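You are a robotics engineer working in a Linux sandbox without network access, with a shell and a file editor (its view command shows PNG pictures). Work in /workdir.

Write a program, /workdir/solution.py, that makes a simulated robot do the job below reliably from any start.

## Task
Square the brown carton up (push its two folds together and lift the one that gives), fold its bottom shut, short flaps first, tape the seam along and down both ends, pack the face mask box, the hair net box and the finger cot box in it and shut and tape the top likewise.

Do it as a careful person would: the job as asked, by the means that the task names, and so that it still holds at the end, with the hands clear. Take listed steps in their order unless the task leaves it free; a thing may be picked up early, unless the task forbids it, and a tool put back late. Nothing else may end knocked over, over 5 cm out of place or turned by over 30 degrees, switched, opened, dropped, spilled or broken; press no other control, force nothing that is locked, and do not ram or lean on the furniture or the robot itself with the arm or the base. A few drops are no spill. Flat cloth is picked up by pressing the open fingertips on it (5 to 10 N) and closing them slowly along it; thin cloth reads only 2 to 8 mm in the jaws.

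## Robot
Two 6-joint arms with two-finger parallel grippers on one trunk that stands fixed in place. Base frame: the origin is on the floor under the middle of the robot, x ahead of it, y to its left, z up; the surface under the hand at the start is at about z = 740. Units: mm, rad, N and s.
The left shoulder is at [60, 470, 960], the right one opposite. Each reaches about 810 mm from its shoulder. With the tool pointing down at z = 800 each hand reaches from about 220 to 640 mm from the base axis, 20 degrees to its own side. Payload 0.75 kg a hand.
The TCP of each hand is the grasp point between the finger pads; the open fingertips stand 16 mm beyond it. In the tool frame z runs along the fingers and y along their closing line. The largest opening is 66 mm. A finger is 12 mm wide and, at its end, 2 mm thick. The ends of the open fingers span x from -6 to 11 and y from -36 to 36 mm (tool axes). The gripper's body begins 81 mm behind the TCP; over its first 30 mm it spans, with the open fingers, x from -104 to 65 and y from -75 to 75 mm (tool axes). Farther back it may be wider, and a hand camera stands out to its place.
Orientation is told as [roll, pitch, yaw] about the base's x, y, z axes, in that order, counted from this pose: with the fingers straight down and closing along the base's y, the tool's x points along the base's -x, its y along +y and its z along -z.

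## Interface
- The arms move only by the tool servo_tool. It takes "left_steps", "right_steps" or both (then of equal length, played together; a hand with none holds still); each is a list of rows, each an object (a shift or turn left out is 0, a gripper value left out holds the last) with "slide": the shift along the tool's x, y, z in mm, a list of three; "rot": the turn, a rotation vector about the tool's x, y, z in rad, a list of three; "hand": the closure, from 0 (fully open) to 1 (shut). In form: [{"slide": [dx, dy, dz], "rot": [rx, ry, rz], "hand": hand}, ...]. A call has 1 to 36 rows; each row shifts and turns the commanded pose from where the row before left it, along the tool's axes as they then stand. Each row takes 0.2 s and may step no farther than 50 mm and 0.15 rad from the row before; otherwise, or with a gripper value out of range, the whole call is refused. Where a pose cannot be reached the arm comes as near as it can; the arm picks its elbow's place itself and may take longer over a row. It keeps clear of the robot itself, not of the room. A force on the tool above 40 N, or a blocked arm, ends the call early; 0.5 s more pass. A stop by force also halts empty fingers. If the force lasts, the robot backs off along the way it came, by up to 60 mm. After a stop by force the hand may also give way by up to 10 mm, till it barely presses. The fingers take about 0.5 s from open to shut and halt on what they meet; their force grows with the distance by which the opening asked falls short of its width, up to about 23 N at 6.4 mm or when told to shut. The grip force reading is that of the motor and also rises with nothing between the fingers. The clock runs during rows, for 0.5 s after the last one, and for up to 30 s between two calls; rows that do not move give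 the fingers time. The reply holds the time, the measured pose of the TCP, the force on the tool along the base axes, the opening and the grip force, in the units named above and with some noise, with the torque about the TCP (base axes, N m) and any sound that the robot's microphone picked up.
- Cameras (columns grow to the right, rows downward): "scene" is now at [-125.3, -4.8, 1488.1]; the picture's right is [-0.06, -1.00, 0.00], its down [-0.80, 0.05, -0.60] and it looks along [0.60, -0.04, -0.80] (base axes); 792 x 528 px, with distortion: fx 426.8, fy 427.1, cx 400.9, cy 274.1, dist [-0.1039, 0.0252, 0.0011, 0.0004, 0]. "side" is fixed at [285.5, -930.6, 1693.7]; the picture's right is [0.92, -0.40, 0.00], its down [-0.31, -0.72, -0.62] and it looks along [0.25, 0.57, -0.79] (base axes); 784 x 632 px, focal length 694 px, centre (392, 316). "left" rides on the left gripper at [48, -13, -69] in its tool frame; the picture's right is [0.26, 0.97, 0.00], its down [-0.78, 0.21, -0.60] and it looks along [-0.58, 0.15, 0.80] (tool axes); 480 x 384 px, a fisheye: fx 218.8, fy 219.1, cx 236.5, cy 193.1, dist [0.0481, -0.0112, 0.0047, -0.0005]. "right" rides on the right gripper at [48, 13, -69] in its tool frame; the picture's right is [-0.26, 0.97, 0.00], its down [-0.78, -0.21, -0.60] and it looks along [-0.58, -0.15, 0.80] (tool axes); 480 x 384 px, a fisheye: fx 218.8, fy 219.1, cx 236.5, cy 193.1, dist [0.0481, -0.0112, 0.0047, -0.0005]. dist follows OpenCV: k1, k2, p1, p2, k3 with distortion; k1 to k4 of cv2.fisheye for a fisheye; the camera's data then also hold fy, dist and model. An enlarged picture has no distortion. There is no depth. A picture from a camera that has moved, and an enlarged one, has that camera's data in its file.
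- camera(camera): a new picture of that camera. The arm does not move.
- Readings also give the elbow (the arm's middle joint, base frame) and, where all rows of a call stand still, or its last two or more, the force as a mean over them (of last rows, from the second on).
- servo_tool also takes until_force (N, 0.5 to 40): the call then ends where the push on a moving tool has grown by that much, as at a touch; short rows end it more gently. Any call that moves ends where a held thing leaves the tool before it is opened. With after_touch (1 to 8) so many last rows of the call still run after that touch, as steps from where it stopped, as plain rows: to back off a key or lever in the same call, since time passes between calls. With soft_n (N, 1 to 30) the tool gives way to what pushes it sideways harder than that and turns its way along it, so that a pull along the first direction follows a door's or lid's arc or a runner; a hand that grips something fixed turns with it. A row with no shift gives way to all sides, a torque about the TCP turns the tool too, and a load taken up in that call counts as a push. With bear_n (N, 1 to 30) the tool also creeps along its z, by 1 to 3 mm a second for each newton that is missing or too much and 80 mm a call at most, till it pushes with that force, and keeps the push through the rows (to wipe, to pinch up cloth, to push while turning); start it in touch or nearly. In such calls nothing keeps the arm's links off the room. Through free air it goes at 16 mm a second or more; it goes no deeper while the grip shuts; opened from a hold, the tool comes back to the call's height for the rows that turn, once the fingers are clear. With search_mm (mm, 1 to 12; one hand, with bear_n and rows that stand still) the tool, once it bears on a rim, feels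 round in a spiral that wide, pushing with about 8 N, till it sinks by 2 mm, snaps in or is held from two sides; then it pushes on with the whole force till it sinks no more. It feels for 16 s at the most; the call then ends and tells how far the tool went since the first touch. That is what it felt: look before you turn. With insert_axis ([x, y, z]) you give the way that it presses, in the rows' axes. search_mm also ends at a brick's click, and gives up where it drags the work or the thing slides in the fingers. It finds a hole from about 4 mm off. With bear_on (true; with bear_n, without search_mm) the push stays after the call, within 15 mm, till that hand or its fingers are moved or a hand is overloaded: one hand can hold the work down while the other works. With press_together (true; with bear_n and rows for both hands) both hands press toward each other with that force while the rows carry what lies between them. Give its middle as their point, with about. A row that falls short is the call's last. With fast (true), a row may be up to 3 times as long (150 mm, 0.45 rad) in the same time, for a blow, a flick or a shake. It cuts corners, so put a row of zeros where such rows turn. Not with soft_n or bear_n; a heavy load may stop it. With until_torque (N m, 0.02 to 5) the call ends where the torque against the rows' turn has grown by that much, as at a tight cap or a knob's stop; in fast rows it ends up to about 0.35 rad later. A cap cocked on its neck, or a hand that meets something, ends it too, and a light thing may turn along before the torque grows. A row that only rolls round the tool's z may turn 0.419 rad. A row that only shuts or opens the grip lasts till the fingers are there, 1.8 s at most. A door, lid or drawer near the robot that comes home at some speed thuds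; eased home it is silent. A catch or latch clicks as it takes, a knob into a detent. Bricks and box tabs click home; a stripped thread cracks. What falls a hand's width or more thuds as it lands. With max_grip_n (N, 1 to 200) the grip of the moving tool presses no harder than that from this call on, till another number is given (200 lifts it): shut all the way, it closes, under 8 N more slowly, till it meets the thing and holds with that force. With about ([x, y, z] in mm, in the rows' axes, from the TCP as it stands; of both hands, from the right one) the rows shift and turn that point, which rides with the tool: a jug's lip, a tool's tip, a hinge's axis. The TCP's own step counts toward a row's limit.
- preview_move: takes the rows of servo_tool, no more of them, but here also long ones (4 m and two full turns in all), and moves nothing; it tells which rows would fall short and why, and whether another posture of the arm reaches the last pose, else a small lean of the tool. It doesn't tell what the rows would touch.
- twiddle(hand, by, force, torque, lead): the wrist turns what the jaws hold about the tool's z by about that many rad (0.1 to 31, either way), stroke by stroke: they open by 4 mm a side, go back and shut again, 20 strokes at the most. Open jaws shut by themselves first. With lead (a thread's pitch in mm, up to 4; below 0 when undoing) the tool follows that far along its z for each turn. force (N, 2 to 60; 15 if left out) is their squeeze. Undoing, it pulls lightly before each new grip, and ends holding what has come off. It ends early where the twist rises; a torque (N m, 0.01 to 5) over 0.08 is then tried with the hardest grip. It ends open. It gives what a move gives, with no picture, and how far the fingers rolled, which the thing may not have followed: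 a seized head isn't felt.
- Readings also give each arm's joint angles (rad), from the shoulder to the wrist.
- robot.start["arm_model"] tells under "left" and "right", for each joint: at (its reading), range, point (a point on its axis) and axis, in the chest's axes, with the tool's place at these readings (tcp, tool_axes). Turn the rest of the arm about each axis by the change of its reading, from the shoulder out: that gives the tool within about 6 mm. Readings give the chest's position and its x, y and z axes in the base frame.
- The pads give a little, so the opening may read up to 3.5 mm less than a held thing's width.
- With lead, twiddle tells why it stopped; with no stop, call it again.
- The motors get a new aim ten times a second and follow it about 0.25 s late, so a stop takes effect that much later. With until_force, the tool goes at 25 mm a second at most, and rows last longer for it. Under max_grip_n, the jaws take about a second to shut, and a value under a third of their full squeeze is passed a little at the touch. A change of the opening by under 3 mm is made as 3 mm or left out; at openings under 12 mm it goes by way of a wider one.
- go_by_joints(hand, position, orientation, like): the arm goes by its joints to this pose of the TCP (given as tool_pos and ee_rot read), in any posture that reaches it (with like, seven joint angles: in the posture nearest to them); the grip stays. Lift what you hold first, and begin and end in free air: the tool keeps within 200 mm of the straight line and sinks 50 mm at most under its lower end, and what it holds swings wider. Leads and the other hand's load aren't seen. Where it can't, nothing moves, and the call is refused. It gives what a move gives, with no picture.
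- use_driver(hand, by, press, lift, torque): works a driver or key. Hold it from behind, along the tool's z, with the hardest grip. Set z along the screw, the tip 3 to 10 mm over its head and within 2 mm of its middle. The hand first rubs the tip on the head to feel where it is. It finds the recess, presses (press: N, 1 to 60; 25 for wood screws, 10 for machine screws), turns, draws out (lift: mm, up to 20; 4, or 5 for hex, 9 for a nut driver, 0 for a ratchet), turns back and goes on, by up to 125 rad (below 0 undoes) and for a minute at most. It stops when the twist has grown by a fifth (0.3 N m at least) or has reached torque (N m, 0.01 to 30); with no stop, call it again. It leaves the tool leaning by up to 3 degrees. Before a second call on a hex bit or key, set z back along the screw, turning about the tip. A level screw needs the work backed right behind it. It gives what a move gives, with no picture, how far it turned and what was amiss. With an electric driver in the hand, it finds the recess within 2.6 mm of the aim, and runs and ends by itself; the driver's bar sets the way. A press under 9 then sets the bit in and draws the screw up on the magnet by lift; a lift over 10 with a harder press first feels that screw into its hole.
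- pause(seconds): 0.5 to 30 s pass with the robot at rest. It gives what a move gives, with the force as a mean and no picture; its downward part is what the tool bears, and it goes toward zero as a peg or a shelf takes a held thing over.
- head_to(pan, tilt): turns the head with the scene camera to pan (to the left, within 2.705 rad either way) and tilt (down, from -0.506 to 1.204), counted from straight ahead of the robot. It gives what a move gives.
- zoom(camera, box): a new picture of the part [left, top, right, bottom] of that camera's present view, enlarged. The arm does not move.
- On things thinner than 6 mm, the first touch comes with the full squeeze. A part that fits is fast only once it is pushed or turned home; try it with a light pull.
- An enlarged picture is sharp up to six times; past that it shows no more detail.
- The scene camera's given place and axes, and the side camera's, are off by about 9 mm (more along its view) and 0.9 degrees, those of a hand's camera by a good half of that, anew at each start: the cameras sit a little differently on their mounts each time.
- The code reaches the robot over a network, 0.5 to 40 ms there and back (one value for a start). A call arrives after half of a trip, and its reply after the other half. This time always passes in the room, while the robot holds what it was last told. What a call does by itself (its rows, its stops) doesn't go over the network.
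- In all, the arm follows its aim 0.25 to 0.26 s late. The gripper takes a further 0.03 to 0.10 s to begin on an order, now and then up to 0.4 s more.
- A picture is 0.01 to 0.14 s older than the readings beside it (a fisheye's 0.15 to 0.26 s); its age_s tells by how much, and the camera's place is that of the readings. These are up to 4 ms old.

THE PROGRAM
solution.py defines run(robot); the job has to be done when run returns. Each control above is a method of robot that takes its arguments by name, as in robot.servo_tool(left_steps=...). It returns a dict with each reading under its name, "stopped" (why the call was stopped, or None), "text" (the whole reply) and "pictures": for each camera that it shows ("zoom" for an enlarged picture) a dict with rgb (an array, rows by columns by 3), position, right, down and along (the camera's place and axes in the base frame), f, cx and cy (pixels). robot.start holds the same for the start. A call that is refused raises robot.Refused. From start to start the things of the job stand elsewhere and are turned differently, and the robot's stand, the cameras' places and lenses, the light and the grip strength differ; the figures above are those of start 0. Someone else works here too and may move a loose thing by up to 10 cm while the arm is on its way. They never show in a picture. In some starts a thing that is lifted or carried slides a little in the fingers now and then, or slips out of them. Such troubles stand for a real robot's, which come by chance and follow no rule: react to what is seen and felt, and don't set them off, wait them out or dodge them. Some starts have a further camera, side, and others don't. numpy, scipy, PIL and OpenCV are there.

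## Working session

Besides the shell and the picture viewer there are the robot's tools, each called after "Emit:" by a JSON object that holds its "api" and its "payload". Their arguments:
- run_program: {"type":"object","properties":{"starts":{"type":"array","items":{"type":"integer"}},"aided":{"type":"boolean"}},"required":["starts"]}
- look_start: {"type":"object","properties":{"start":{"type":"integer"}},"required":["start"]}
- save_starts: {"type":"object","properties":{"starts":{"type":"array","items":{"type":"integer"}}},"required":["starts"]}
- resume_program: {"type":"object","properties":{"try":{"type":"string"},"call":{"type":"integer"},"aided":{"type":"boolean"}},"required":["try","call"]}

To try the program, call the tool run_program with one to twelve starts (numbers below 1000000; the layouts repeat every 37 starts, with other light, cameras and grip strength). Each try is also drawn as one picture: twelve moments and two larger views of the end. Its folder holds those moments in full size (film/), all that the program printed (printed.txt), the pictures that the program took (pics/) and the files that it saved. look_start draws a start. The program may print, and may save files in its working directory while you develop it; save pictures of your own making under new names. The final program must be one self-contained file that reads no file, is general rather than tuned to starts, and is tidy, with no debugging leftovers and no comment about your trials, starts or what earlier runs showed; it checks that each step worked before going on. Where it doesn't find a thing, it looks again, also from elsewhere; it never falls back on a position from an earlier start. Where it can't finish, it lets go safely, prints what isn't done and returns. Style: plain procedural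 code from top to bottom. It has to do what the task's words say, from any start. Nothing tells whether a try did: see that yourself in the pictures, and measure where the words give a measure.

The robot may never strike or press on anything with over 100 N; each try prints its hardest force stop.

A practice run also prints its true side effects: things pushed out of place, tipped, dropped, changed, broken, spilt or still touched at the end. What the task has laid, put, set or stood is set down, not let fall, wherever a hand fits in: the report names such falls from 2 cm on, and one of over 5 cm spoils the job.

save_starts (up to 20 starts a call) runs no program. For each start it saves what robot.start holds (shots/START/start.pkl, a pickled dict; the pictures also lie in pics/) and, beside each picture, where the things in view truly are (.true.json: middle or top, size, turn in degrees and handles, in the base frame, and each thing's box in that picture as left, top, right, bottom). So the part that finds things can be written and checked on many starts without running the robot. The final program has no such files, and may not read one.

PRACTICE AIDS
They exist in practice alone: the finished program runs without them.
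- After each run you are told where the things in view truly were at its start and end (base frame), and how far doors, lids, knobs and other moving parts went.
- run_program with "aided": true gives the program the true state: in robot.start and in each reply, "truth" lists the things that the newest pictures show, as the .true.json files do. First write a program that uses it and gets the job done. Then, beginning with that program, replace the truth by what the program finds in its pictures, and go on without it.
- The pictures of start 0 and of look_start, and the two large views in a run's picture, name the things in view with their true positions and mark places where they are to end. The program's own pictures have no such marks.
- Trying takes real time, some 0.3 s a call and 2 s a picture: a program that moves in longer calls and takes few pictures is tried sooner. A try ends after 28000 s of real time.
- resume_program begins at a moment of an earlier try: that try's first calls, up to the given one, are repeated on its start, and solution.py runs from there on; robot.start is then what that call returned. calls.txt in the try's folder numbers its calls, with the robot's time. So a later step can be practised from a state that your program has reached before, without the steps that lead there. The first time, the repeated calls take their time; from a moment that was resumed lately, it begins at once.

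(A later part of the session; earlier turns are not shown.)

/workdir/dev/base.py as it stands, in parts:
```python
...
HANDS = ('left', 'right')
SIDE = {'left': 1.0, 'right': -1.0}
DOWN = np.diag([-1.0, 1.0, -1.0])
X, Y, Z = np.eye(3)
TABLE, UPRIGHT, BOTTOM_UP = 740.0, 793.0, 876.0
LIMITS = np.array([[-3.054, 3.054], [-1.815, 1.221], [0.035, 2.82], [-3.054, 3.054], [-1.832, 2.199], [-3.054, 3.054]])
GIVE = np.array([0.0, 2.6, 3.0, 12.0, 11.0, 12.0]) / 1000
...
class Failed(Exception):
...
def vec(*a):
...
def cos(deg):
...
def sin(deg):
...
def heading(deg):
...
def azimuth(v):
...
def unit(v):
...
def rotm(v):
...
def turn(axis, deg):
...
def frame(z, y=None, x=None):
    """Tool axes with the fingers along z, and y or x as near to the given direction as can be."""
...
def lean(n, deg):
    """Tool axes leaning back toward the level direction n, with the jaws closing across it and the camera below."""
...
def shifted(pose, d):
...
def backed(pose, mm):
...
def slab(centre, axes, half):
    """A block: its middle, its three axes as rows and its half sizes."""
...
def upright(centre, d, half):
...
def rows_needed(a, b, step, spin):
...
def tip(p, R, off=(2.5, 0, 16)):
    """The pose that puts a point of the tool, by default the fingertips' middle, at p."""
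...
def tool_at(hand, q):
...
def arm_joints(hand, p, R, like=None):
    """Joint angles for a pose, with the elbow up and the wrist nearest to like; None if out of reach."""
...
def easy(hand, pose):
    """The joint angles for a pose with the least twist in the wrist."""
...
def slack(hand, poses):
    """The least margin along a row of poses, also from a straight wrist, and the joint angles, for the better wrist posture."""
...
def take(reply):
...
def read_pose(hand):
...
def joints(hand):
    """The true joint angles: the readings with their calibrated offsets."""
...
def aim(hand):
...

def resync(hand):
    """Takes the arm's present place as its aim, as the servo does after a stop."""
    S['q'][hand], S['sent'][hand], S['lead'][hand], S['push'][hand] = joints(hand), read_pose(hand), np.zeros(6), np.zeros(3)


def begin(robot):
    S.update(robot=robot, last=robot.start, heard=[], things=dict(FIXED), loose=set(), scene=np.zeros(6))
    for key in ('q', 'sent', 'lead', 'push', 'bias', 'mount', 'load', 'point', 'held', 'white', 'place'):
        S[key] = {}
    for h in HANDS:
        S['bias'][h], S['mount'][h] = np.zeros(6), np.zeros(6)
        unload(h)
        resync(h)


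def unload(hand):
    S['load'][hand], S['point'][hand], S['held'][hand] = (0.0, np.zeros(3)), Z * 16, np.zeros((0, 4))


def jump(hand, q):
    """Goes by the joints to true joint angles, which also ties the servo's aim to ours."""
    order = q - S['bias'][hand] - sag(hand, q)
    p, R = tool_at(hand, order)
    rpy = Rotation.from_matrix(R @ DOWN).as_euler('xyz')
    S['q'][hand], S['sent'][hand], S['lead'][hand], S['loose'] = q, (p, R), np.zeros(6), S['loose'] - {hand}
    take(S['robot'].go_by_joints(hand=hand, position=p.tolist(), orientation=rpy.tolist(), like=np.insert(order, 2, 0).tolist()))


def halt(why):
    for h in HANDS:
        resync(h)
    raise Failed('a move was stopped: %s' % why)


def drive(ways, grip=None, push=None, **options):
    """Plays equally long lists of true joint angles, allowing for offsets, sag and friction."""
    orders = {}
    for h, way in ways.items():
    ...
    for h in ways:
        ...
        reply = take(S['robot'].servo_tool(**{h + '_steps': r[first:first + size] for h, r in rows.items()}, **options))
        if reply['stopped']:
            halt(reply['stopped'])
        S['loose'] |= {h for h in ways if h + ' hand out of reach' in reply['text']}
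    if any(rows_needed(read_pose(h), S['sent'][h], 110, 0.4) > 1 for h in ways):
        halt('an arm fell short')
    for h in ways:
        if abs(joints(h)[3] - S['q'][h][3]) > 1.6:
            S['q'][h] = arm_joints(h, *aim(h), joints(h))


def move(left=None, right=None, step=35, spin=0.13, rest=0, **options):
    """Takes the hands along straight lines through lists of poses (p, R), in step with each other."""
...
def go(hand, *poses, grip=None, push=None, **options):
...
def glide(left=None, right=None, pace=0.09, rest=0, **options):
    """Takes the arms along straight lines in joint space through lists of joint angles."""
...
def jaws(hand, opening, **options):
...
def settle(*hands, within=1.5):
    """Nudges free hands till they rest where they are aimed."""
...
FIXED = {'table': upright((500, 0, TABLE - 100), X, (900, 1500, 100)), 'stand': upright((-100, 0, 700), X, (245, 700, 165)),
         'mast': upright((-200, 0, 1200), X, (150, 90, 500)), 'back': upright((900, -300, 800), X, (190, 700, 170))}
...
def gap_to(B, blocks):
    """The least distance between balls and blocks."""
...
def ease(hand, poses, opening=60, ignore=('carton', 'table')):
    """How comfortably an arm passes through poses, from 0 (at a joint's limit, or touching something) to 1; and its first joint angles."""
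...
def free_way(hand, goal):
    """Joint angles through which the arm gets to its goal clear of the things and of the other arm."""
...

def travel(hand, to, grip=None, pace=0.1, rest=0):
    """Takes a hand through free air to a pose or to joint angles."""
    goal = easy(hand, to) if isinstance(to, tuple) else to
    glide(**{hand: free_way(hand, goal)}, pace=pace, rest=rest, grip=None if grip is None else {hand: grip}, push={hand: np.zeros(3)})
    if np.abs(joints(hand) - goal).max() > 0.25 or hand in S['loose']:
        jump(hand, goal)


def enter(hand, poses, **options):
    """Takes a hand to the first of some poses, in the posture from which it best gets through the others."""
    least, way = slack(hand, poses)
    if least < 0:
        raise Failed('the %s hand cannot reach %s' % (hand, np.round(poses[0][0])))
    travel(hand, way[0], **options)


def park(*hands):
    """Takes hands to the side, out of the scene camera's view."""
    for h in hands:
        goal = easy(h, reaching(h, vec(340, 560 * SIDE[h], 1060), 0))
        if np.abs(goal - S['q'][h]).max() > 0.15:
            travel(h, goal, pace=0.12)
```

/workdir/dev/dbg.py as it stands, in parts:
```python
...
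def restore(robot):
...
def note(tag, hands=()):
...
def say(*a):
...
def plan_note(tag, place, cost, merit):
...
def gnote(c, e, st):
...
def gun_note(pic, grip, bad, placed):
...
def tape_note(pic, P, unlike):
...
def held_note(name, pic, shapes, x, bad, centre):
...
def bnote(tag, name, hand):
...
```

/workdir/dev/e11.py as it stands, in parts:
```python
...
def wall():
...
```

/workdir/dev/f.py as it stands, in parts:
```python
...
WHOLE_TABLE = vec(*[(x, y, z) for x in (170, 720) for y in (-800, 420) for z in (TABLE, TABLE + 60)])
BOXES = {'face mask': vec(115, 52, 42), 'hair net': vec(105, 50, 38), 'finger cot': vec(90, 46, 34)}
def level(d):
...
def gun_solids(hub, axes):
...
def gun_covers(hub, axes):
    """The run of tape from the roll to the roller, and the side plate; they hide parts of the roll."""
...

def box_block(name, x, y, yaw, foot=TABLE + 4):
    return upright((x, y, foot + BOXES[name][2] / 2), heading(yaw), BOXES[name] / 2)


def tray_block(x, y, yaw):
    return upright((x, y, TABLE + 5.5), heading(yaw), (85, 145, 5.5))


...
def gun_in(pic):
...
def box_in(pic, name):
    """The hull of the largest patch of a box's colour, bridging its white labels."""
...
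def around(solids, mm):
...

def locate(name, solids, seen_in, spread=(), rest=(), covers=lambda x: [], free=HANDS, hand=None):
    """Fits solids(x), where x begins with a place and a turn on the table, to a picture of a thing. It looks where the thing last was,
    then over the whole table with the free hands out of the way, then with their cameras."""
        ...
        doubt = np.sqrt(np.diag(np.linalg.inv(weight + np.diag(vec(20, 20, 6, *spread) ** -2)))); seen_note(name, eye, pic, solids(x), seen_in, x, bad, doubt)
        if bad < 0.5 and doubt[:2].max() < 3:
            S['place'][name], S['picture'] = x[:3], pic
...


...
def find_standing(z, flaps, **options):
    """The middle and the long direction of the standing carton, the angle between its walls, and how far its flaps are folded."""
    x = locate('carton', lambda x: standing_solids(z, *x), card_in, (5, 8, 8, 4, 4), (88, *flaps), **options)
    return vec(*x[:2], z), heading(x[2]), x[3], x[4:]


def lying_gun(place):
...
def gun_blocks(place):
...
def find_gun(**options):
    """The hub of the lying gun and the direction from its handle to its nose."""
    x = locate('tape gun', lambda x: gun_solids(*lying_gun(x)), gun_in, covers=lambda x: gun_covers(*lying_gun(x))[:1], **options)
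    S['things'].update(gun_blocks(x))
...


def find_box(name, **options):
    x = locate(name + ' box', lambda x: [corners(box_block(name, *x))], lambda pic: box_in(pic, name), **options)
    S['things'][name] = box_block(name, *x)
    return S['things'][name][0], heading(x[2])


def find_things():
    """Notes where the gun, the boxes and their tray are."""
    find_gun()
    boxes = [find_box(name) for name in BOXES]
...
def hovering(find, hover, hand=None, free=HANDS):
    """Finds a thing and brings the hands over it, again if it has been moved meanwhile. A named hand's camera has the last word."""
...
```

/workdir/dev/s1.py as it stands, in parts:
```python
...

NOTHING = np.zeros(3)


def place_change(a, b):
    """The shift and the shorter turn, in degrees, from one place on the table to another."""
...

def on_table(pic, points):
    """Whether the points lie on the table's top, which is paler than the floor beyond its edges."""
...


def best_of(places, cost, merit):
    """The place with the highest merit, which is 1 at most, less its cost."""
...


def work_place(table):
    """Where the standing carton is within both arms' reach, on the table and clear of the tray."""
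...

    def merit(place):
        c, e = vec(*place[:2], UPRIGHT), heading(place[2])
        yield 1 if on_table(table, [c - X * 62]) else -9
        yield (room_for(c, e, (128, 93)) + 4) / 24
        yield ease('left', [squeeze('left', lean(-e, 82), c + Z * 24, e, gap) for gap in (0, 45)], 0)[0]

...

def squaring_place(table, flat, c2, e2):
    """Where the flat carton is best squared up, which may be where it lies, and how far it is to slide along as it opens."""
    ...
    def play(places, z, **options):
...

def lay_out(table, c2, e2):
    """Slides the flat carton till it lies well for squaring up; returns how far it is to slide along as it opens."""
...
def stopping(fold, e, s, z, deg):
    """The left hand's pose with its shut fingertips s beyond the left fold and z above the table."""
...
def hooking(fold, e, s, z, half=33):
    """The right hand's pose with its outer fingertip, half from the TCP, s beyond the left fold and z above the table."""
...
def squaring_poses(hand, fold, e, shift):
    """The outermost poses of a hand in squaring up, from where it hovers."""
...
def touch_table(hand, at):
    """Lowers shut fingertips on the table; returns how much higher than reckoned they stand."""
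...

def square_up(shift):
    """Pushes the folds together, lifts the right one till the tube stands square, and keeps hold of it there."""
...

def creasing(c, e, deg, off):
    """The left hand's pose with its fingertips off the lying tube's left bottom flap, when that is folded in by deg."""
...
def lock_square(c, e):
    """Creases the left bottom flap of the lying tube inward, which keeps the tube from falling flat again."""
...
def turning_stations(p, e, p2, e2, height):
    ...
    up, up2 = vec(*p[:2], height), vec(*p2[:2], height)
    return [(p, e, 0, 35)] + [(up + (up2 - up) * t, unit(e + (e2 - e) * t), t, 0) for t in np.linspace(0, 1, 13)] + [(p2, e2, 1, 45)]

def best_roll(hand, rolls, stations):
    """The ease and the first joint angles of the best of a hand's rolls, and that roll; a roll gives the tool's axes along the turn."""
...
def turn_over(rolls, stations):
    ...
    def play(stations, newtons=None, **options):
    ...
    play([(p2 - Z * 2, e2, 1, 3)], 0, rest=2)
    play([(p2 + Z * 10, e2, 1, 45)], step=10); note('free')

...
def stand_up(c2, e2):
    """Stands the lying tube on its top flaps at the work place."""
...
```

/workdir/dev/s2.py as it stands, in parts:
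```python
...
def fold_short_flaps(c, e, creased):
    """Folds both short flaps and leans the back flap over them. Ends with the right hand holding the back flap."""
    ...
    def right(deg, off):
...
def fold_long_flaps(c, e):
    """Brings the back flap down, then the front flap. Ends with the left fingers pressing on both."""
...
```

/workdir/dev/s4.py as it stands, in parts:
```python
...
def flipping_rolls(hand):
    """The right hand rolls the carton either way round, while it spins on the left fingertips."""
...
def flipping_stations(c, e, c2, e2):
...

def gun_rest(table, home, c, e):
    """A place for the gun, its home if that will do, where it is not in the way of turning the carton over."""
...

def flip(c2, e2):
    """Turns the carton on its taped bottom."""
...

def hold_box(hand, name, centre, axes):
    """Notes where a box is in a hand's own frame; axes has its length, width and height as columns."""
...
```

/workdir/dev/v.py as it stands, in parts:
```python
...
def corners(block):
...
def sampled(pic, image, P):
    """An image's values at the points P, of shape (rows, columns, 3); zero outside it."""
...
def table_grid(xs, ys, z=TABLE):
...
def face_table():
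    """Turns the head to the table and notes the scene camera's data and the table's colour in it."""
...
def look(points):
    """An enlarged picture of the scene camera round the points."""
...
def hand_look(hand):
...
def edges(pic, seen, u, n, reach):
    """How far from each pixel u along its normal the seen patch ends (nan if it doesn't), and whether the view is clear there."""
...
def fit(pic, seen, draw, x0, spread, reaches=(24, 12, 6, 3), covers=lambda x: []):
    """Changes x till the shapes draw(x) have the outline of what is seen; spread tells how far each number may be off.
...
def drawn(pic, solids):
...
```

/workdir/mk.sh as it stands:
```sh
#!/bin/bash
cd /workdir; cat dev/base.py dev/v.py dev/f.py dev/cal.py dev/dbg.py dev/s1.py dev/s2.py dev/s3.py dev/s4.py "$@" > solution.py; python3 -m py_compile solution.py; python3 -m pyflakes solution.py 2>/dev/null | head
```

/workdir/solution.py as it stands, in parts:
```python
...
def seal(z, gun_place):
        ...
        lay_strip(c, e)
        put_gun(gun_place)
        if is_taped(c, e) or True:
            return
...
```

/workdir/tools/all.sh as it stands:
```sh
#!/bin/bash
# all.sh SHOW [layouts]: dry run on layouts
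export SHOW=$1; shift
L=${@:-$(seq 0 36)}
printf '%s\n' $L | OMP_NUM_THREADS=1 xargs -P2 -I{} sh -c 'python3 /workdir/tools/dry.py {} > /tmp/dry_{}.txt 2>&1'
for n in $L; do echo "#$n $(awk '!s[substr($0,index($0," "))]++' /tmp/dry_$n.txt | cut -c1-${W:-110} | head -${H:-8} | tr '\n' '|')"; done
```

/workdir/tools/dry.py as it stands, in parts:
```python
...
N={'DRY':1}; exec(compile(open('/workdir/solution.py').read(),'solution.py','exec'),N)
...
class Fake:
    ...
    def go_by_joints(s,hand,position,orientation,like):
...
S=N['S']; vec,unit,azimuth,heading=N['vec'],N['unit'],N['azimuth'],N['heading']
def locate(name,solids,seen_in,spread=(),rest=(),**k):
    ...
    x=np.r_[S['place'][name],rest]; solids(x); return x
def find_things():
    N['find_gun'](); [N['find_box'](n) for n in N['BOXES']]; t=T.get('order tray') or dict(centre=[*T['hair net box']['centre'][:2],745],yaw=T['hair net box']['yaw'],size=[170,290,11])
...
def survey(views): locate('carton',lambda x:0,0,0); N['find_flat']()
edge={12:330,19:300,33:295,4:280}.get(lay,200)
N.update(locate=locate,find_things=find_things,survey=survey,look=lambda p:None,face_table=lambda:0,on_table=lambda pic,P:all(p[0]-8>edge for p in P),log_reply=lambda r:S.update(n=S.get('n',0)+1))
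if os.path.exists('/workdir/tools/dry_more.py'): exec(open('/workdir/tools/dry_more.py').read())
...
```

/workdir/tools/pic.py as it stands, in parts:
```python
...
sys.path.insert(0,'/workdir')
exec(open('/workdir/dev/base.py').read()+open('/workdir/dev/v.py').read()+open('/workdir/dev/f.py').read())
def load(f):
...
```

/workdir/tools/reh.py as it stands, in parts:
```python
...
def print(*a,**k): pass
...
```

```bash
cd /workdir && cp -r dev /tmp/dev_082 && python3 - <<'EOF'
import re
def sub(f, a, b, n=1):
    s=open(f).read(); assert s.count(a)>=1, (f,a); open(f,'w').write(s.replace(a,b) if n==0 else s.replace(a,b,n))
def cut(f, start, end, new):
    s=open(f).read(); i=s.index(start); j=s.index(end,i+1) if end else len(s); open(f,'w').write(s[:i]+new+s[j:])

# ---- base
cut('dev/base.py','def halt(why):','def drive(','')
sub('dev/base.py',"""        if reply['stopped']:
            halt(reply['stopped'])
        S['loose'] |= {h for h in ways if h + ' hand out of reach' in reply['text']}
    if any(rows_needed(read_pose(h), S['sent'][h], 110, 0.4) > 1 for h in ways):
        halt('an arm fell short')
    for h in ways:
""","""        if reply['stopped']:
            resync(*HANDS)
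            raise Failed('a move was stopped: ' + reply['stopped'])
        S['loose'] |= {h for h in ways if h + ' hand out of reach' in reply['text']}
    for h in ways:
        if rows_needed(read_pose(h), S['sent'][h], 110, 0.4) > 1:
            resync(h)
            S['loose'].add(h)
            raise Failed('the %s arm fell short' % h)
""")
cut('dev/base.py','def resync(hand):','def begin(','''def resync(*hands):
    """Takes the arms' present places as their aims, as the servo does after a stop."""
    for h in hands:
        S['q'][h], S['sent'][h], S['lead'][h], S['push'][h] = joints(h), read_pose(h), np.zeros(6), np.zeros(3)


''')
sub('dev/base.py',"S['q'][hand], S['sent'][hand], S['lead'][hand], S['loose'] = q, (p, R), np.zeros(6), S['loose'] - {hand}\n    take(S['robot'].go_by_joints(hand=hand, position=p.tolist(), orientation=rpy.tolist(), like=np.insert(order, 2, 0).tolist()))",
"""try:
        reply = take(S['robot'].go_by_joints(hand=hand, position=p.tolist(), orientation=rpy.tolist(), like=np.insert(order, 2, 0).tolist()))
    except S['robot'].Refused as why:
        raise Failed('a move was refused: %s' % why)
    resync(*HANDS if reply['stopped'] else [hand])
    if reply['stopped']:
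        raise Failed('a move was stopped: ' + reply['stopped'])
    S['q'][hand], S['sent'][hand], S['loose'] = arm_joints(hand, *tool_at(hand, q), joints(hand)), (p, R), S['loose'] - {hand}""")
cut('dev/base.py','def travel(hand','def enter(','''def travel(hand, to, grip=None, pace=0.1, rest=0):
    """Takes a hand through free air to a pose or to joint angles. The stretch where the wrist is straight is left to the joints."""
    def along(way, rest=0):
        glide(**{hand: way}, pace=pace, rest=rest, grip=None if grip is None else {hand: grip}, push={hand: NOTHING})

    goal, way = easy(hand, to) if isinstance(to, tuple) else to, []
    if hand in S['loose']:
        jump(hand, joints(hand))
    nodes = [S['q'][hand]] + free_way(hand, goal)
    for a, b in zip(nodes, nodes[1:]):
        straight = [q for q in np.linspace(a, b, 60) if abs(q[4]) < 0.2]
        if straight:
            along(way + straight[:1])
            for q in np.linspace(straight[0], straight[-1], int(np.abs(straight[-1] - straight[0]).max() / 0.7) + 2)[1:]:
                jump(hand, q)
            way = []
        way.append(b)
    along(way, rest)
    if np.abs(joints(hand) - goal).max() > 0.25 or hand in S['loose']:
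        jump(hand, goal)


''')
sub('dev/base.py',"X, Y, Z = np.eye(3)\n","X, Y, Z = np.eye(3)\nNOTHING = np.zeros(3)\n")
sub('dev/s1.py',"NOTHING = np.zeros(3)\n\n\n","")
sub('dev/base.py',"""def unload(hand):""","""def holding(hand):
    return len(S['held'][hand]) > 0


def unload(hand):""")
sub('dev/base.py',"    S.update(robot=robot, last=robot.start, heard=[], things=dict(FIXED), loose=set(), scene=np.zeros(6))","    S.update(robot=robot, last=robot.start, heard=[], things=dict(FIXED), loose=set(HANDS), scene=np.zeros(6), fallen=set())")
sub('dev/base.py',"'white', 'place'):","'white', 'place', 'size', 'packed'):")

# ---- table map
cut('dev/s1.py','def on_table(pic','def best_of(','''def map_table():
    """Notes which spots belong to the table's top, which is paler than the floor beyond its edges."""
    pic = look(WHOLE_TABLE)
    S['table'] = cv2.medianBlur(np.uint8(sampled(pic, pic['light'], table_grid(np.arange(0, 900, 5), np.arange(-900, 600, 5))) > 0.56), 7)


def on_table(points):
    cells = np.int32((vec(*points)[:, :2] + (-8, 900)) / 5)
    return bool(S['table'][tuple(np.clip(cells, 0, np.subtract(S['table'].shape, 1)).T)].all())


''')
s=open('dev/s1.py').read()
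s=s.replace('on_table(table, ','on_table(').replace('def work_place(table)','def work_place()').replace('squaring_place(table, ','squaring_place(').replace('def lay_out(table, ','def lay_out(')
open('dev/s1.py','w').write(s)

# ---- squaring
cut('dev/s1.py','def square_up(shift):','def creasing(c','''def square_up(shift, height, newtons):
    """Pushes the folds together, lifts the right one till the tube stands square, and keeps hold of it there."""
    def hover(c, e):
        for h in HANDS:
            enter(h, squaring_poses(h, c - e * 205, e, shift), grip=0)

    def stop(s, z, deg=24):
        return stopping(fold, e, s, z, deg)

    def hook(s, z):
        return hooking(fold, e, s, z + lift)

    def strut(deg, newtons):
        return {'left': e * (newtons * cos(deg) + 1) - Z * 2, 'right': -newtons * (e * cos(deg) + Z * sin(deg))}

    def off(hand):
        return pose(hand)[0] + pose(hand)[1][:, 2] * 16 - aim(hand)[0] - aim(hand)[1][:, 2] * 16

    def check():
        if abs((off('right') - off('left')) @ e - snug) > 25:
            move([aim('left')], [shifted(hook(440, 30), off('left') * (1, 1, 0))], step=12, push={h: NOTHING for h in HANDS})
            move([shifted(aim('left'), Z * 60 - e * 10)], [shifted(aim('right'), Z * 60)])
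            raise Failed('the carton does not open')

    c, e = hovering(find_flat, hover)
    fold = c - e * 205
    lift = touch_table('right', hooking(fold, e, 428, 0, 0)); note('touch %.1f' % lift)
    move([stop(-14, 25)], [hook(424, 35)], grip={'right': 66})
    move([stop(-12, 5)], [hook(422, 15)], step=8)
    move([stop(-10, 1)], [hook(420, height)], step=3, rest=1, push={'left': -Z * 2})
    move([stop(0, 1)], [hook(412, height)], step=3, rest=1)
    z = height
    for _ in range(8):
        high = z + off('right')[2] - height
        if abs(high) < 0.8:
            break
        z -= np.clip(high * 0.7, -1.5, 1.5)
        go('right', hook(412, z), rest=1)
    move([stop(0, 1)], [hook(410, z)], rest=2, push=strut(0, newtons)); note('pressed z%.1f' % (z + off('right')[2]), HANDS)
    snug = np.clip((off('right') - off('left')) @ e, -10, 10)
    move([stop(0, 1)], [hook(410, 26)], step=4, rest=2); note('lifted', HANDS)
    last = vec(7, 0, 24)
    for *now, newtons in ((20, 0, 24, 10), (35, 0, 24, 6), (60, shift - 35, 30, 2), (75, shift, 40, 2), (93, shift, 44, 2)):
        if now[0] < 70:
            check()
        way = np.linspace(last, now, 4)[1:]
        move([stop(s - 2 * (d > 35), 1.5, t) for d, s, t in way], [hook(s + 240 + 170 * cos(d), 4.5 + 170 * sin(d)) for d, s, t in way],
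             step=10, push=strut(now[0], newtons))
        last = now; note('arc %d %.0f' % (now[0], (off('right') - off('left')) @ e - snug), HANDS)
    go('right', aim('right'), rest=1, push=strut(93, 13)['right'])
    go('left', *[stop(shift - s, z, deg) for s, z, deg in ((16, 3, 38), (28, 8, 32), (28, 50, 40), (60, 100, 40))], step=20, push=NOTHING)
    for angles, newtons in (((105,), 6), ((112, 118), 3), ((105, 94), 4)):
        go('right', *[hook(shift + 240 + 170 * cos(d), 4.5 + 170 * sin(d)) for d in angles], step=10, push=-Z * newtons - e); note('over')
    go('right', aim('right'), rest=1, push=-Z * 14)
    return fold + e * (shift + 120) + Z * 88.5, e


''')
sub('dev/s1.py',"+ [(p2, e2, 1, 45)]","+ [(p2, e2, 1, 30)]")
sub('dev/s1.py',"    play([(p2 + Z * 10, e2, 1, 45)], step=10)","    play([(p2 + Z * 5, e2, 1, 20), (p2 + Z * 40, e2, 1, 30)], step=10)")
sub('dev/s1.py',"for gap in (0, 45)], 0)[0]","for gap in (0, 35)], 0)[0]")

# ---- finders
sub('dev/f.py',"free=HANDS, hand=None):\n    \"\"\"Fits","free=HANDS, hand=None, most=0.35):\n    \"\"\"Fits")
sub('dev/f.py',"if bad < 0.5 and doubt[:2].max() < 3:","if bad < most and doubt[:2].max() < 4:")
sub('dev/f.py',"(88, *flaps), **options)","(88, *flaps), most=0.5, **options)")
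sub('dev/f.py',"gun_covers(*lying_gun(x))[:1], **options)","gun_covers(*lying_gun(x))[:1], most=0.6, **options)")
cut('dev/f.py','def box_block(','def tray_block','''def box_block(name, x, y, yaw, foot=4, pitch=0, roll=0):
    half, axes = S['size'].get(name, BOXES[name]) / 2, level(heading(yaw)) @ turn(Y, pitch) @ turn(X, roll)
    return slab((x, y, TABLE + foot + half[2]), axes.T, half)


''')
cut('dev/f.py','def find_box(','def find_things','''def find_box(name, **options):
    """The middle and the long direction of a box; one that has fallen may lie higher and tilted."""
    spread = (12, 8, 8) if name in S['fallen'] else (1, 0.5, 0.5)
    x = locate(name + ' box', lambda x: [corners(box_block(name, *x))], lambda pic: box_in(pic, name), spread, (4, 0, 0), most=0.5, **options)
    S['things'][name] = box_block(name, *x)
    return S['things'][name][0], heading(x[2])


''')
EOF
cat > dev/s3.py <<'EOF'

# ---------------------------------------------------------------- the tape gun

ROLLER, BALANCE, PIVOT, SPOT = vec(105, -57, 0), vec(-60, -12, 0), vec(0, 0, 8), vec(-110, -27, 1)
HANGING = vec(-128, -27, 1, -44, 0, 0)
GUN = vec(*[(29 * cos(d), 29 * sin(d), 0, 32) for d in range(0, 360, 60)], (60, -40, 0, 34), (105, -50, 0, 30), (-70, -27, 0, 19), (-170, -27, 0, 19))


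def gun_in_hand(grip):
    """The gun's hub and axes in the tool's frame. A grip is the spot of the handle under the pads,
    the fingers' angle to the handle, and two angles of play."""
    axes = lean(-X, 90 - grip[3]).T @ turn(Z, grip[4]) @ turn(X, grip[5])
    return PIVOT - axes @ grip[:3], axes


def hold_gun(grip):
    hub, axes = gun_in_hand(grip)
    S['grip'], S['load']['right'], S['point']['right'] = grip, (0.45, hub + axes @ BALANCE), hub + axes @ ROLLER
    S['held']['right'] = np.column_stack([hub + GUN[:, :3] @ axes.T, GUN[:, 3]])


def find_held_gun():
    """Measures how the gun sits in the right hand."""
    def placed(grip):
        hub, axes = gun_in_hand(grip)
        return p + R @ hub, R @ axes

    p, R = pose('right')
    pic, tried = look(around(gun_solids(*placed(S['grip'])), 50)), []
    for deg in (0, -12, 12, -26, 26):
        tried.append(fit(pic, gun_in(pic), lambda x: drawn(pic, gun_solids(*placed(x))), S['grip'] * (1, 0, 1, 1, 0, 0) + (0, -27, 0, deg, 0, 0),
                         (10, 4, 4, 6, 1.2, 2), (48, 24, 12, 6, 3), lambda x: drawn(pic, gun_covers(*placed(x)))))
        if tried[-1][2] < 0.4:
            break
    grip, _, bad = min(tried, key=lambda t: t[2]); gun_note(pic, grip, bad, placed)
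    if bad > 0.6:
        raise Failed('the tape gun cannot be seen in the hand')
    hold_gun(grip)


def over_gun(place, spot=SPOT, dip=0, deg=85, slid=0):
    """The hand's pose, with the fingers at deg to the handle, when the gun points down by dip and its nose has slid back on the table."""
    hub, axes = lying_gun(place)
    nose = vec(117, 0, -29)
    return tip(hub + axes @ (nose - X * slid + turn(Y, dip) @ (spot - nose)), lean(-axes[:, 0], 90 - deg - dip), PIVOT)


def raising(place):
    """The poses that raise the lying gun till it hangs nose down."""
    way = [over_gun(place, SPOT, dip, 85 - dip * 1.3, 1.2 * min(dip, 45)) for dip in (0, 15, 30, 45, 60, 75)]
    return way + [(way[-1][0] + Z * 50, R) for R in (way[-1][1], lean(-heading(place[2]), 52))]


def laying(place, grip):
    """The poses that stand the hanging gun on its nose and lower it on its side."""
    def at(dip, up=0):
        return shifted(over_gun(place, grip[:3], dip, np.interp(dip, (0, 72), (88, grip[3]))), Z * up)

    return [at(82, 80), at(72, 25)] + [at(dip) for dip in (72, 58, 45, 30, 15, 5)] + [at(0, -2)]


def gun_room(place):
    """Whether a place is on the table, and how far the gun would be from the other things there, as a merit."""
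    hub, axes = lying_gun(place)
    yield 1 if on_table([hub + axes @ vec(*p, 0) for p in ((-110, -50), (0, -80), (120, -90), (60, 60))]) else -9
    B = np.column_stack([hub + GUN[:, :3] @ axes.T, GUN[:, 3]])
    yield gap_to(B, [block for name, block in S['things'].items() if 'gun' not in name and name != 'table']) / 25


def gun_ground(place):
    """The place nearest to the given one where the arm is at ease in raising and laying the gun."""
    def cost(ground):
        return np.linalg.norm(place_change(place, ground) * (1, 1.3, 2.5)) / 500

    def merit(ground):
        yield from gun_room(ground)
        yield slack('right', raising(ground))[0] / 0.2
        yield slack('right', laying(ground, HANGING))[0] / 0.2

    grounds = [vec(*place) + (x, y, yaw) for x in range(-150, 181, 30) for y in range(-120, 121, 30) for yaw in range(-45, 46, 15)]
    ground = best_of(grounds, cost, merit); plan_note('ground', ground, cost, merit)
    return ground


def grip_gun():
    """Grips the handle of the lying gun lightly from above; returns where the gun lies."""
    def hover(hub, u):
        enter('right', [backed(over_gun(S['place']['tape gun']), mm) for mm in (90, 0)], grip=56, rest=2)

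    for _ in range(3):
        hovering(find_gun, hover, 'right', ['right'])
        place = S['place']['tape gun']
        go('right', backed(over_gun(place), 45))
        settle('right')
        go('right', over_gun(place), step=10, rest=1)
        settle('right')
        jaws('right', 0, max_grip_n=8); note('gripped', ['right'])
        if 15 < width('right') < 28:
            for name in gun_blocks(place):
                del S['things'][name]
            S.setdefault('home', place)
            return place
        leave_gun(place)
    raise Failed('the tape gun was missed')


def slide_gun(start, goal, spot=SPOT):
    """Slides the gripped gun along the table."""
    change = place_change(start, goal)
    if np.abs(change).max() > 1:
        way = [shifted(over_gun(start + change * t, spot), Z * 3) for t in np.linspace(0, 1, 7)]
        go('right', *way, over_gun(goal, spot), step=12, spin=0.06, rest=2, grip=0, max_grip_n=200); note('slid', ['right'])


def leave_gun(place):
    jaws('right', 56)
    go('right', backed(aim('right'), 90), step=15)
    S['things'].update(gun_blocks(place))
    S['place']['tape gun'] = vec(*place)


def take_gun():
    """Lifts the gun by its handle so lightly that it swings nose down, then grips it hard."""
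    place = grip_gun()
    ground = gun_ground(place)
    slide_gun(place, ground)
    if np.abs(ground - place).max() > 1:
        leave_gun(ground)
        ground = grip_gun()
    hold_gun(vec(*SPOT, 40, 0, 0))
    go('right', *raising(ground)[1:-2], step=12)
    hold_gun(HANGING)
    go('right', *raising(ground)[-2:], step=12, spin=0.06, rest=2)
    jaws('right', 0, max_grip_n=200); note('hard', ['right'])
    find_held_gun()


def put_gun(place):
    """Lays the gun on its side and slides it to a place, again if a look shows that it doesn't lie there."""
    ground = gun_ground(place)
    enter('right', laying(ground, S['grip']), pace=0.06, rest=2)
    find_held_gun()
    way = laying(ground, S['grip'])
    go('right', *way[:2], step=20, spin=0.08)
    go('right', way[2], step=6); note('nose', ['right'])
    unload('right')
    go('right', *way[3:-1], step=12, spin=0.08)
    go('right', way[-1], step=5, rest=2); note('laid', ['right'])
    slide_gun(ground, place, S['grip'][:3])
    for _ in range(3):
        leave_gun(place)
        park('right')
        find_gun()
        if np.linalg.norm(place_change(S['place']['tape gun'], place) * (1, 1, 2)) < 25:
            return
        slide_gun(grip_gun(), place)
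    leave_gun(place)


# ---------------------------------------------------------------- taping

def gun_at(c, e, s, h, dip):
    """The right hand's pose with the roller s along the seam and h above it, the handle leaning ahead by dip."""
    u, w = -Z * cos(dip) - e * sin(dip), np.cross(Z, e)
    G = np.column_stack([u, np.cross(w, u), w])
    hub, axes = gun_in_hand(S['grip'])
    return c + e * s + w * (S['aside'] - 4 * cos(dip)) + Z * (52.75 + h) - G @ (ROLLER + axes.T @ hub), G @ axes.T


def carry_gun(c, e, *stations, step=25):
    go('right', *[gun_at(c, e, *s) for s in stations], step=step, spin=0.08, rest=2)


def stroke(c, e, start, end, dip, push, rips):
    """Rolls tape from start to end; again, harder and a little to either side, until it is heard to rip off the roll."""
    off, aside = -unit(vec(push @ e, push[2])) * 24, S['aside']
    for more, shift in ((1, 0), (1.2, -8), (1.2, 8), (1.4, 0), (1.3, -20), (1.3, 20)):
        S['aside'], S['heard'] = np.clip(aside + shift, -22, 22), []
        go('right', gun_at(c, e, *(start + off), dip), step=12, rest=1)
        settle('right', within=3); gnote(c, e, start + off)
        go('right', gun_at(c, e, *start, dip), step=6, rest=2, push=push * more); gnote(c, e, start)
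        go('right', gun_at(c, e, *end, dip), step=4, rest=1); gnote(c, e, end)
        laid = ' '.join(S['heard']).split('snap')[-1].count('rip')
        go('right', gun_at(c, e, *(end + off), dip), step=8, push=NOTHING)
        if laid >= rips:
            return
    S['aside'] = aside
    raise Failed('the tape does not stick')


def brace(c, e):
    """Presses the left fingertips on the back flap, clear of the gun's way, so that the carton doesn't slide."""
    a = np.cross(Z, e)
    at = tip(c - e * 75 + a * 68 + Z * 55, lean(-e * cos(40) + a * sin(40), 58) @ turn(Z, -90))
    travel('left', shifted(at, Z * 30), grip=0)
    settle('left')
    go('left', at, step=6, rest=2, push=-Z * 22); note('brace', ['left'])


def let_up():
    go('left', shifted(aim('left'), Z * 35), step=8, push=NOTHING)


def tack(c, e):
    """Joins the long flaps by a short strip, so that the left hand can leave the seam."""
    enter('right', [gun_at(c, e, *s) for s in ((200, 70, 25), (-35, 55, 45), (95, 4, 45))], pace=0.06)
    carry_gun(c, e, (-35, 55, 45))
    find_held_gun()
    stroke(c, e, vec(-40, 4), vec(95, 4), 45, -Z * 5, 4)
    S['tacked'] = True


def lay_strip(c, e):
    """Lays one strip up the left wall, along the seam and down the right wall."""
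    enter('right', [gun_at(c, e, *s) for s in ((60, 130, 30), (-100, 70, 0), (-165, -30, -8))], pace=0.06, rest=2)
    find_held_gun()
    let_up()
    brace(c, e)
    carry_gun(c, e, (-100, 70, 0), (-165, 45, -8), (-165, -34, -8), step=20)
    stroke(c, e, vec(-124, -36), vec(-124, 0), -8, e * 9.5, 2)
    carry_gun(c, e, (-155, 0, -8), (-150, 34, 0), step=12)
    stroke(c, e, vec(-104, 11), vec(126, 11), 10, -Z * 5, 6)
    carry_gun(c, e, (130, 42, 30), (145, 42, 84), step=20)
    find_held_gun()
    carry_gun(c, e, (160, 25, 84), step=12)
    stroke(c, e, vec(136, -4), vec(136, -45), 84, -e * 7, 2)
    carry_gun(c, e, (240, -10, 50), (260, 40, 20), step=20)
    let_up()


def tape_run(pic, start, along, across, length):
    """The share of a line on the carton on which the picture shows tape."""
    P = start + np.arange(6, length, 4)[:, None, None] * along + np.arange(-64, 65, 4)[:, None] * across
    colour = np.log(sampled(pic, pic['smooth'], P) + 5)
    middle, sides = np.median(colour[:, 13:20], 1), [np.median(colour[:, k:k + 5], 1) for k in (0, 28)]
    unlike = np.min([np.linalg.norm(middle - side, axis=1) for side in sides], axis=0); tape_note(pic, P, unlike)
    return np.mean(unlike > 0.07)


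def is_taped(z):
    """Looks whether tape lies along the seam and down both end walls."""
    park(*HANDS)
    c, e, _, _ = find_standing(z, [90] * 4)
    a, top = np.cross(Z, e), c + Z * 53
    runs = [tape_run(look(corners(upright(top, e, (130, 95, 5)))), top - e * 120, e, a, 236)]
    for h in HANDS:
        n = -e * SIDE[h]
        travel(h, tip(top + n * 225 + Z * 50, lean(n, 55)), grip=66, rest=3)
        runs.append(tape_run(hand_look(h), top + n * 123.5 - Z * 4, -Z, a, 46))
    return min(runs) > 0.89


def tape(z, gun_place):
    """Tapes the shut end, on which the left hand presses till it is tacked, and lays the gun down."""
    if not S['tacked']:
        go('left', aim('left'), rest=1, push=-Z * 16)
    if holding('right') and width('right') < 15:
        unload('right')
    if holding('right'):
        go('right', shifted(aim('right'), Z * 70), step=12, push=NOTHING)
        put_gun(gun_place)
    c, e, _, _ = find_standing(z, [90] * 4, free=['right'])
    S['things']['carton'], S['aside'] = upright(vec(*c[:2], TABLE), e, (126, 90, z + 55 - TABLE)), 0
    take_gun()
    if not S['tacked']:
        tack(c, e)
    lay_strip(c, e)
    put_gun(gun_place or S['home'])
    if not is_taped(z):
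        raise Failed('the tape does not lie along the seam and down both ends')
EOF
python3 - <<'EOF'
def sub(f, a, b, n=1):
    s=open(f).read(); assert s.count(a)>=1, (f,a); open(f,'w').write(s.replace(a,b) if n==0 else s.replace(a,b,n))
def cut(f, start, end, new):
    s=open(f).read(); i=s.index(start); j=s.index(end,i+1) if end else len(s); open(f,'w').write(s[:i]+new+s[j:])
sub('/workdir/dev/s3.py',"        put_gun(gun_place)\n","        put_gun(gun_place())\n")
sub('/workdir/dev/s3.py',"put_gun(gun_place or S['home'])","put_gun(gun_place())")
f='/workdir/dev/s4.py'
cut(f,'def gun_rest(','def flip(c2','''def gun_rest():
    """A place for the gun, its home if that will do, where it is not in the way of turning the carton over."""
    def cost(place):
        return np.linalg.norm(place_change(S['home'], place) * (1, 1, 2)) / 1500

    def merit(place):
        yield from gun_room(place)
        S['things'].update(gun_blocks(place))
        yield best_roll('right', flipping_rolls('right'), flipping_stations(*S['work'], *S['work'])[::2])[0] / 0.7
        yield min(slack('right', raising(place))[0], slack('right', laying(place, HANGING))[0]) / 0.2

    things = dict(S['things'])
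    place = best_of([S['home']] + [vec(x, y, yaw) for x in range(400, 561, 20) for y in range(-680, -440, 20) for yaw in (0, 20)], cost, merit); plan_note('gun', place, cost, merit)
    S['things'] = things
    return place


''')
cut(f,'def hold_box(',None,'''def size_of(name):
    return S['size'].get(name, BOXES[name])


def hold_box(hand, name, centre, axes):
    """Notes where a box is in a hand's own frame; axes has its length, width and height as columns."""
    p, R = pose(hand)
    centre = centre + axes[:, 1] * ((p - centre) @ axes[:, 1])
    S['box'] = R.T @ (centre - p), R.T @ axes
    S['held'][hand] = np.array([np.r_[R.T @ (centre + axes[:, 0] * k * (BOXES[name][0] / 2 - 22) - p), 36] for k in (-1, 0, 1)])


def box_at(centre, axes):
    """The pose of the hand that has the box, for the box to be at a place."""
    R = axes @ S['box'][1].T
    return centre - R @ S['box'][0], R


def in_carton(p):
    c, axes, half = S['things']['carton']
    return bool((np.abs(axes @ (p - c)) < half)[:2].all())


def box_grips(name, b, d):
    """The ways to grip a box, the best first: its ease, the hand, the level direction that the hand leans to, and by how much.
    The left hand leans outward on one end and leaves the other end to the right hand, which alone reaches into the carton."""
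    grips = [('right', n, 0) for n in (d, -d)] + [('left', n, tilt) for tilt in (52, 45, 35) for n in (d, -d) if not in_carton(b)]
    if in_carton(b):
        grips = [g for g in grips if g[1] @ (b - S['things']['carton'][0]) >= 0]
    eases = [ease(g[0], [shifted(on_box(b, *g), Z * up) for up in (70, 0)], 66, ('table', 'tray', name) + ('carton',) * in_carton(b))[0] for g in grips]; say('grips', np.round(eases, 1))
    return [g for _, g in sorted(zip(eases, grips), key=lambda t: -min(t[0], 0.8) + (t[1][0] == 'left') * (52 - t[1][2]) / 80)]


def on_box(b, hand, n, tilt):
    return b + n * 28 * SIDE[hand] + Z * 5, lean(n, tilt)


def grasp(hand, name):
    """Shuts a hand gently on a box; the opening tells which side of it is up."""
    jaws(hand, 0, max_grip_n=10); bnote('gripped', name, hand)
    if not BOXES[name][2] - 6 < width(hand) < BOXES[name][1] + 5:
        raise Failed('the %s box was missed' % name)
    S['size'][name] = BOXES[name][[0, 1, 2] if width(hand) + 1 > BOXES[name][1:].mean() else [0, 2, 1]]


def pick_box(name):
    def hover(b, d):
        grip[:] = next(g for g in box_grips(name, b, d) if g[0] == hand)
        enter(hand, [shifted(on_box(b, *grip), Z * up) for up in (height, 0)], grip=66, rest=3)

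    grip, (b, d) = [], find_box(name)
    hand, height = box_grips(name, b, d)[0][0], 200 if in_carton(b) else 70
    b, d = hovering(lambda **options: find_box(name, **options), hover, hand)
    n, axes = d * np.sign(d @ grip[1]), S['things'][name][1].T
    at = on_box(b, hand, n, grip[2])
    go(hand, shifted(at, Z * (height - 25)))
    settle(hand)
    go(hand, at, step=10, rest=1)
    settle(hand)
    grasp(hand, name)
    del S['things'][name]
    hold_box(hand, name, b, axes if n @ d > 0 else axes * (-1, -1, 1))
    go(hand, shifted(at, Z * (height + 10)), step=15); bnote('lifted', name, hand)


def find_held_box(name, hand, pic):
    """Measures where a box is that a hand holds; returns its middle and axes."""
    def placed(x):
        return p + R @ S['box'][0] + axes @ x[:3], axes @ rotm(np.radians(x[3:]))

    def draw(x):
        return drawn(pic, [corners(slab(placed(x)[0], placed(x)[1].T, size_of(name) / 2))])

    p, R = pose(hand)
    axes = R @ S['box'][1]
    x, _, bad = fit(pic, box_in(pic, name), draw, np.zeros(6), (8, 8, 6, 2, 7, 2), (48, 24, 12, 6, 3)); held_note(name, pic, draw(x), x, bad, placed(x)[0])
    return placed(x * (bad < 0.6))


def hand_over(name):
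    """Shows the box to the right hand, which takes it by its free end."""
    def taking(back):
        return centre + axes @ vec(-27 - back, 0, 6 + back * 0.65), axes @ lean(X, 0)

    centre, axes = vec(390, 10, 950), turn(X, 18) @ level(Y)
    travel('left', box_at(centre, axes), pace=0.08)
    travel('right', taking(75), grip=66)
    settle(*HANDS)
    drive({'right': [S['q']['right']] * 2})
    centre, axes = find_held_box(name, 'left', hand_look('right'))
    go('right', taking(40))
    settle('right'); bnote('shown', name, 'left')
    go('right', taking(0), step=10, rest=1)
    settle('right')
    grasp('right', name)
    hold_box('right', name, centre, axes)
    unload('left')
    jaws('left', 66)
    go('left', backed(aim('left'), 110), step=20); bnote('taken', name, 'right')


def berth(name):
    """Where a box goes in the carton, along it and above its floor: the first one left, another on it if the flaps will shut, and one right."""
    taken = list(S['packed'].values())
    if not taken:
        return -52, 0
    first = size_of(next(iter(S['packed'])))[2]
    if not any(floor for _, floor in taken) and (first + size_of(name)[2] < 87 or len(taken) > 1):
        return -52, first
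    return 63, 0


def stow(name, c, e):
    """Lowers the box in the right hand into the carton, lets go, and looks whether it lies there."""
    def at(s, z):
        return box_at(c + n * s + Z * (z + size_of(name)[2] / 2 - 45), level(n))

    along, floor = berth(name)
    n = e * np.sign(along)
    enter('right', [at(40, 215), at(abs(along), floor)], pace=0.08)
    go('right', at(40, 130), step=15)
    settle('right'); bnote('over', name, 'right')
    go('right', at(40, 100), at(abs(along), 90), at(abs(along), floor + 12), step=10); bnote('in', name, 'right')
    go('right', at(abs(along), floor - 3), step=4, rest=1); bnote('down', name, 'right')
    jaws('right', 66)
    unload('right')
    S['place'][name + ' box'] = vec(*(c + e * along)[:2], azimuth(e))
    go('right', at(abs(along), floor + 45), at(40, 130), at(40, 200), step=15, rest=2); bnote('left', name, 'right')
    pic, top = hand_look('right'), c + e * along + Z * (floor + size_of(name)[2] - 45)
    share = sampled(pic, box_in(pic, name), top + table_grid(range(-15, 16, 5), range(-15, 16, 5), 0)).mean(); held_note(name, pic, drawn(pic, [corners(upright(top, e, (15, 15, 1)))]), vec(share * 100), 0, top)
    if share < 0.3:
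        raise Failed('the %s box is not seen in the carton' % name)
    S['packed'][name] = along, floor


def pack(name):
    """Takes a box from wherever it is, on the table or in a hand, and lays it in the carton."""
    for h in HANDS:
        if holding(h) and width(h) < 25:
            unload(h)
            S['fallen'].add(name)
    for h in HANDS[::-1]:
        if not holding(h):
            if width(h) < 60:
                jaws(h, 66)
                go(h, backed(aim(h), 60), step=15)
            park(h)
    c, e, _, _ = find_standing(UPRIGHT, [0] * 4, free=[h for h in HANDS if not holding(h)])
    S['things']['carton'] = upright(c, e, (126, 90, 140))
    if not any(map(holding, HANDS)):
        pick_box(name)
    if holding('left'):
        hand_over(name)
    stow(name, c, e)
''')
sub('/workdir/dev/f.py',"half, axes = S['size'].get(name, BOXES[name]) / 2,","half, axes = size_of(name) / 2,")
EOF
cat > dev/t1.py <<'EOF'

def retried(times, action, *arguments):
    for left in range(times)[::-1]:
        try:
            return action(*arguments)
        except Failed as why:
            if not left:
                raise
            print('once more, because', why); say(S['n'], 'AGAIN', why)


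def prepare():
    S['things']['clutter'] = upright((450, 0, TABLE), X, (300, 900, 70))
    park(*HANDS)
    face_table()
    views = []
    for _ in range(2):
        survey(views)
        find_things()
        map_table()
        S['work'] = work_place()
        lay_out(*S['work'])


def square(grips):
    park(*HANDS)
    lock_square(*square_up(lay_out(*S['work']), *next(grips)))


def shut(z, creased):
    park(*HANDS)
    c, e, shear, flaps = find_standing(z, (42 * creased, 0, 0, 0))
    fold_short_flaps(c, e, creased)
    fold_long_flaps(c, e)
    park('right')
    S['tacked'] = False


def test(robot):
    if 'STATE' in globals():
        restore(robot)
        exec(PATCH)
    else:
        begin(robot)
    stages = [prepare, lambda: retried(4, square, iter(((10, 15), (8.5, 20), (11.5, 18), (10, 22)))), lambda: stand_up(*S['work']), lambda: shut(BOTTOM_UP, True),
              lambda: retried(3, tape, BOTTOM_UP, gun_rest), lambda: flip(*S['work']), lambda: [retried(5, pack, name) for name in BOXES if name not in S['packed']],
              lambda: shut(UPRIGHT, False), lambda: retried(3, tape, UPRIGHT, lambda: S['home']), lambda: park(*HANDS)]
    first = S.get('stage', -1) + 1
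    for S['stage'] in range(first, LAST_STAGE + 1):
        say(S.get('n', 0), 'MARK', S['stage'])
        stages[S['stage']]()
    print('done')


LAST_STAGE, PATCH = 9, ''
EOF
sed -i "s/on_table=lambda pic,P:/map_table=lambda:0,on_table=lambda P:/" tools/dry.py
cat > tools/dry_more.py <<'EOF'
N.update(find_held_gun=lambda:0,tape_run=lambda *a:1,hand_look=lambda h:None,gnote=lambda *a:0,bnote=lambda *a:0,note=lambda *a:0,held_note=lambda *a:0,box_in=lambda *a:0,sampled=lambda *a:np.ones(1),drawn=lambda *a:0)
def fhb(name,hand,pic):
    p,R=N['pose'](hand); return p+R@S['box'][0],R@S['box'][1]
N['find_held_box']=fhb
w0=N['width']
def width(h):
    f=sys._getframe(1); caller=f.f_code.co_name
    return 22 if caller=='grip_gun' else N['BOXES'][f.f_locals['name']][1]-1 if caller=='grasp' else w0(h)
N['width']=width
sq=N['square_up']
def square_up(*a):
    pose=N['pose']; N['pose']=lambda h:N['aim'](h) if sys._getframe(1).f_code.co_name=='off' else pose(h)
    r=sq(*a); N['pose']=pose; return r
N['square_up']=square_up
EOF
./mk.sh dev/t1.py; time W=150 H=12 tools/all.sh 'FAILED,AGAIN,PLAN g' 0 25
```

```text
#0 126 PLAN ground [407 -540 0] cost0.00 [1 1 1 1]|165 PLAN gun [407 -540 0] cost0.00 [1. 1. -0.1 1. ]|dry ok 419 calls 808 s|
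#25 165 PLAN ground [407 -540 0] cost0.00 [1 1 1 1]|204 PLAN gun [407 -540 0] cost0.00 [1. 1. -0.1 1. ]|dry ok 461 calls 906 s|
real	0m8.498s
user	0m14.913s
sys	0m0.190s
```

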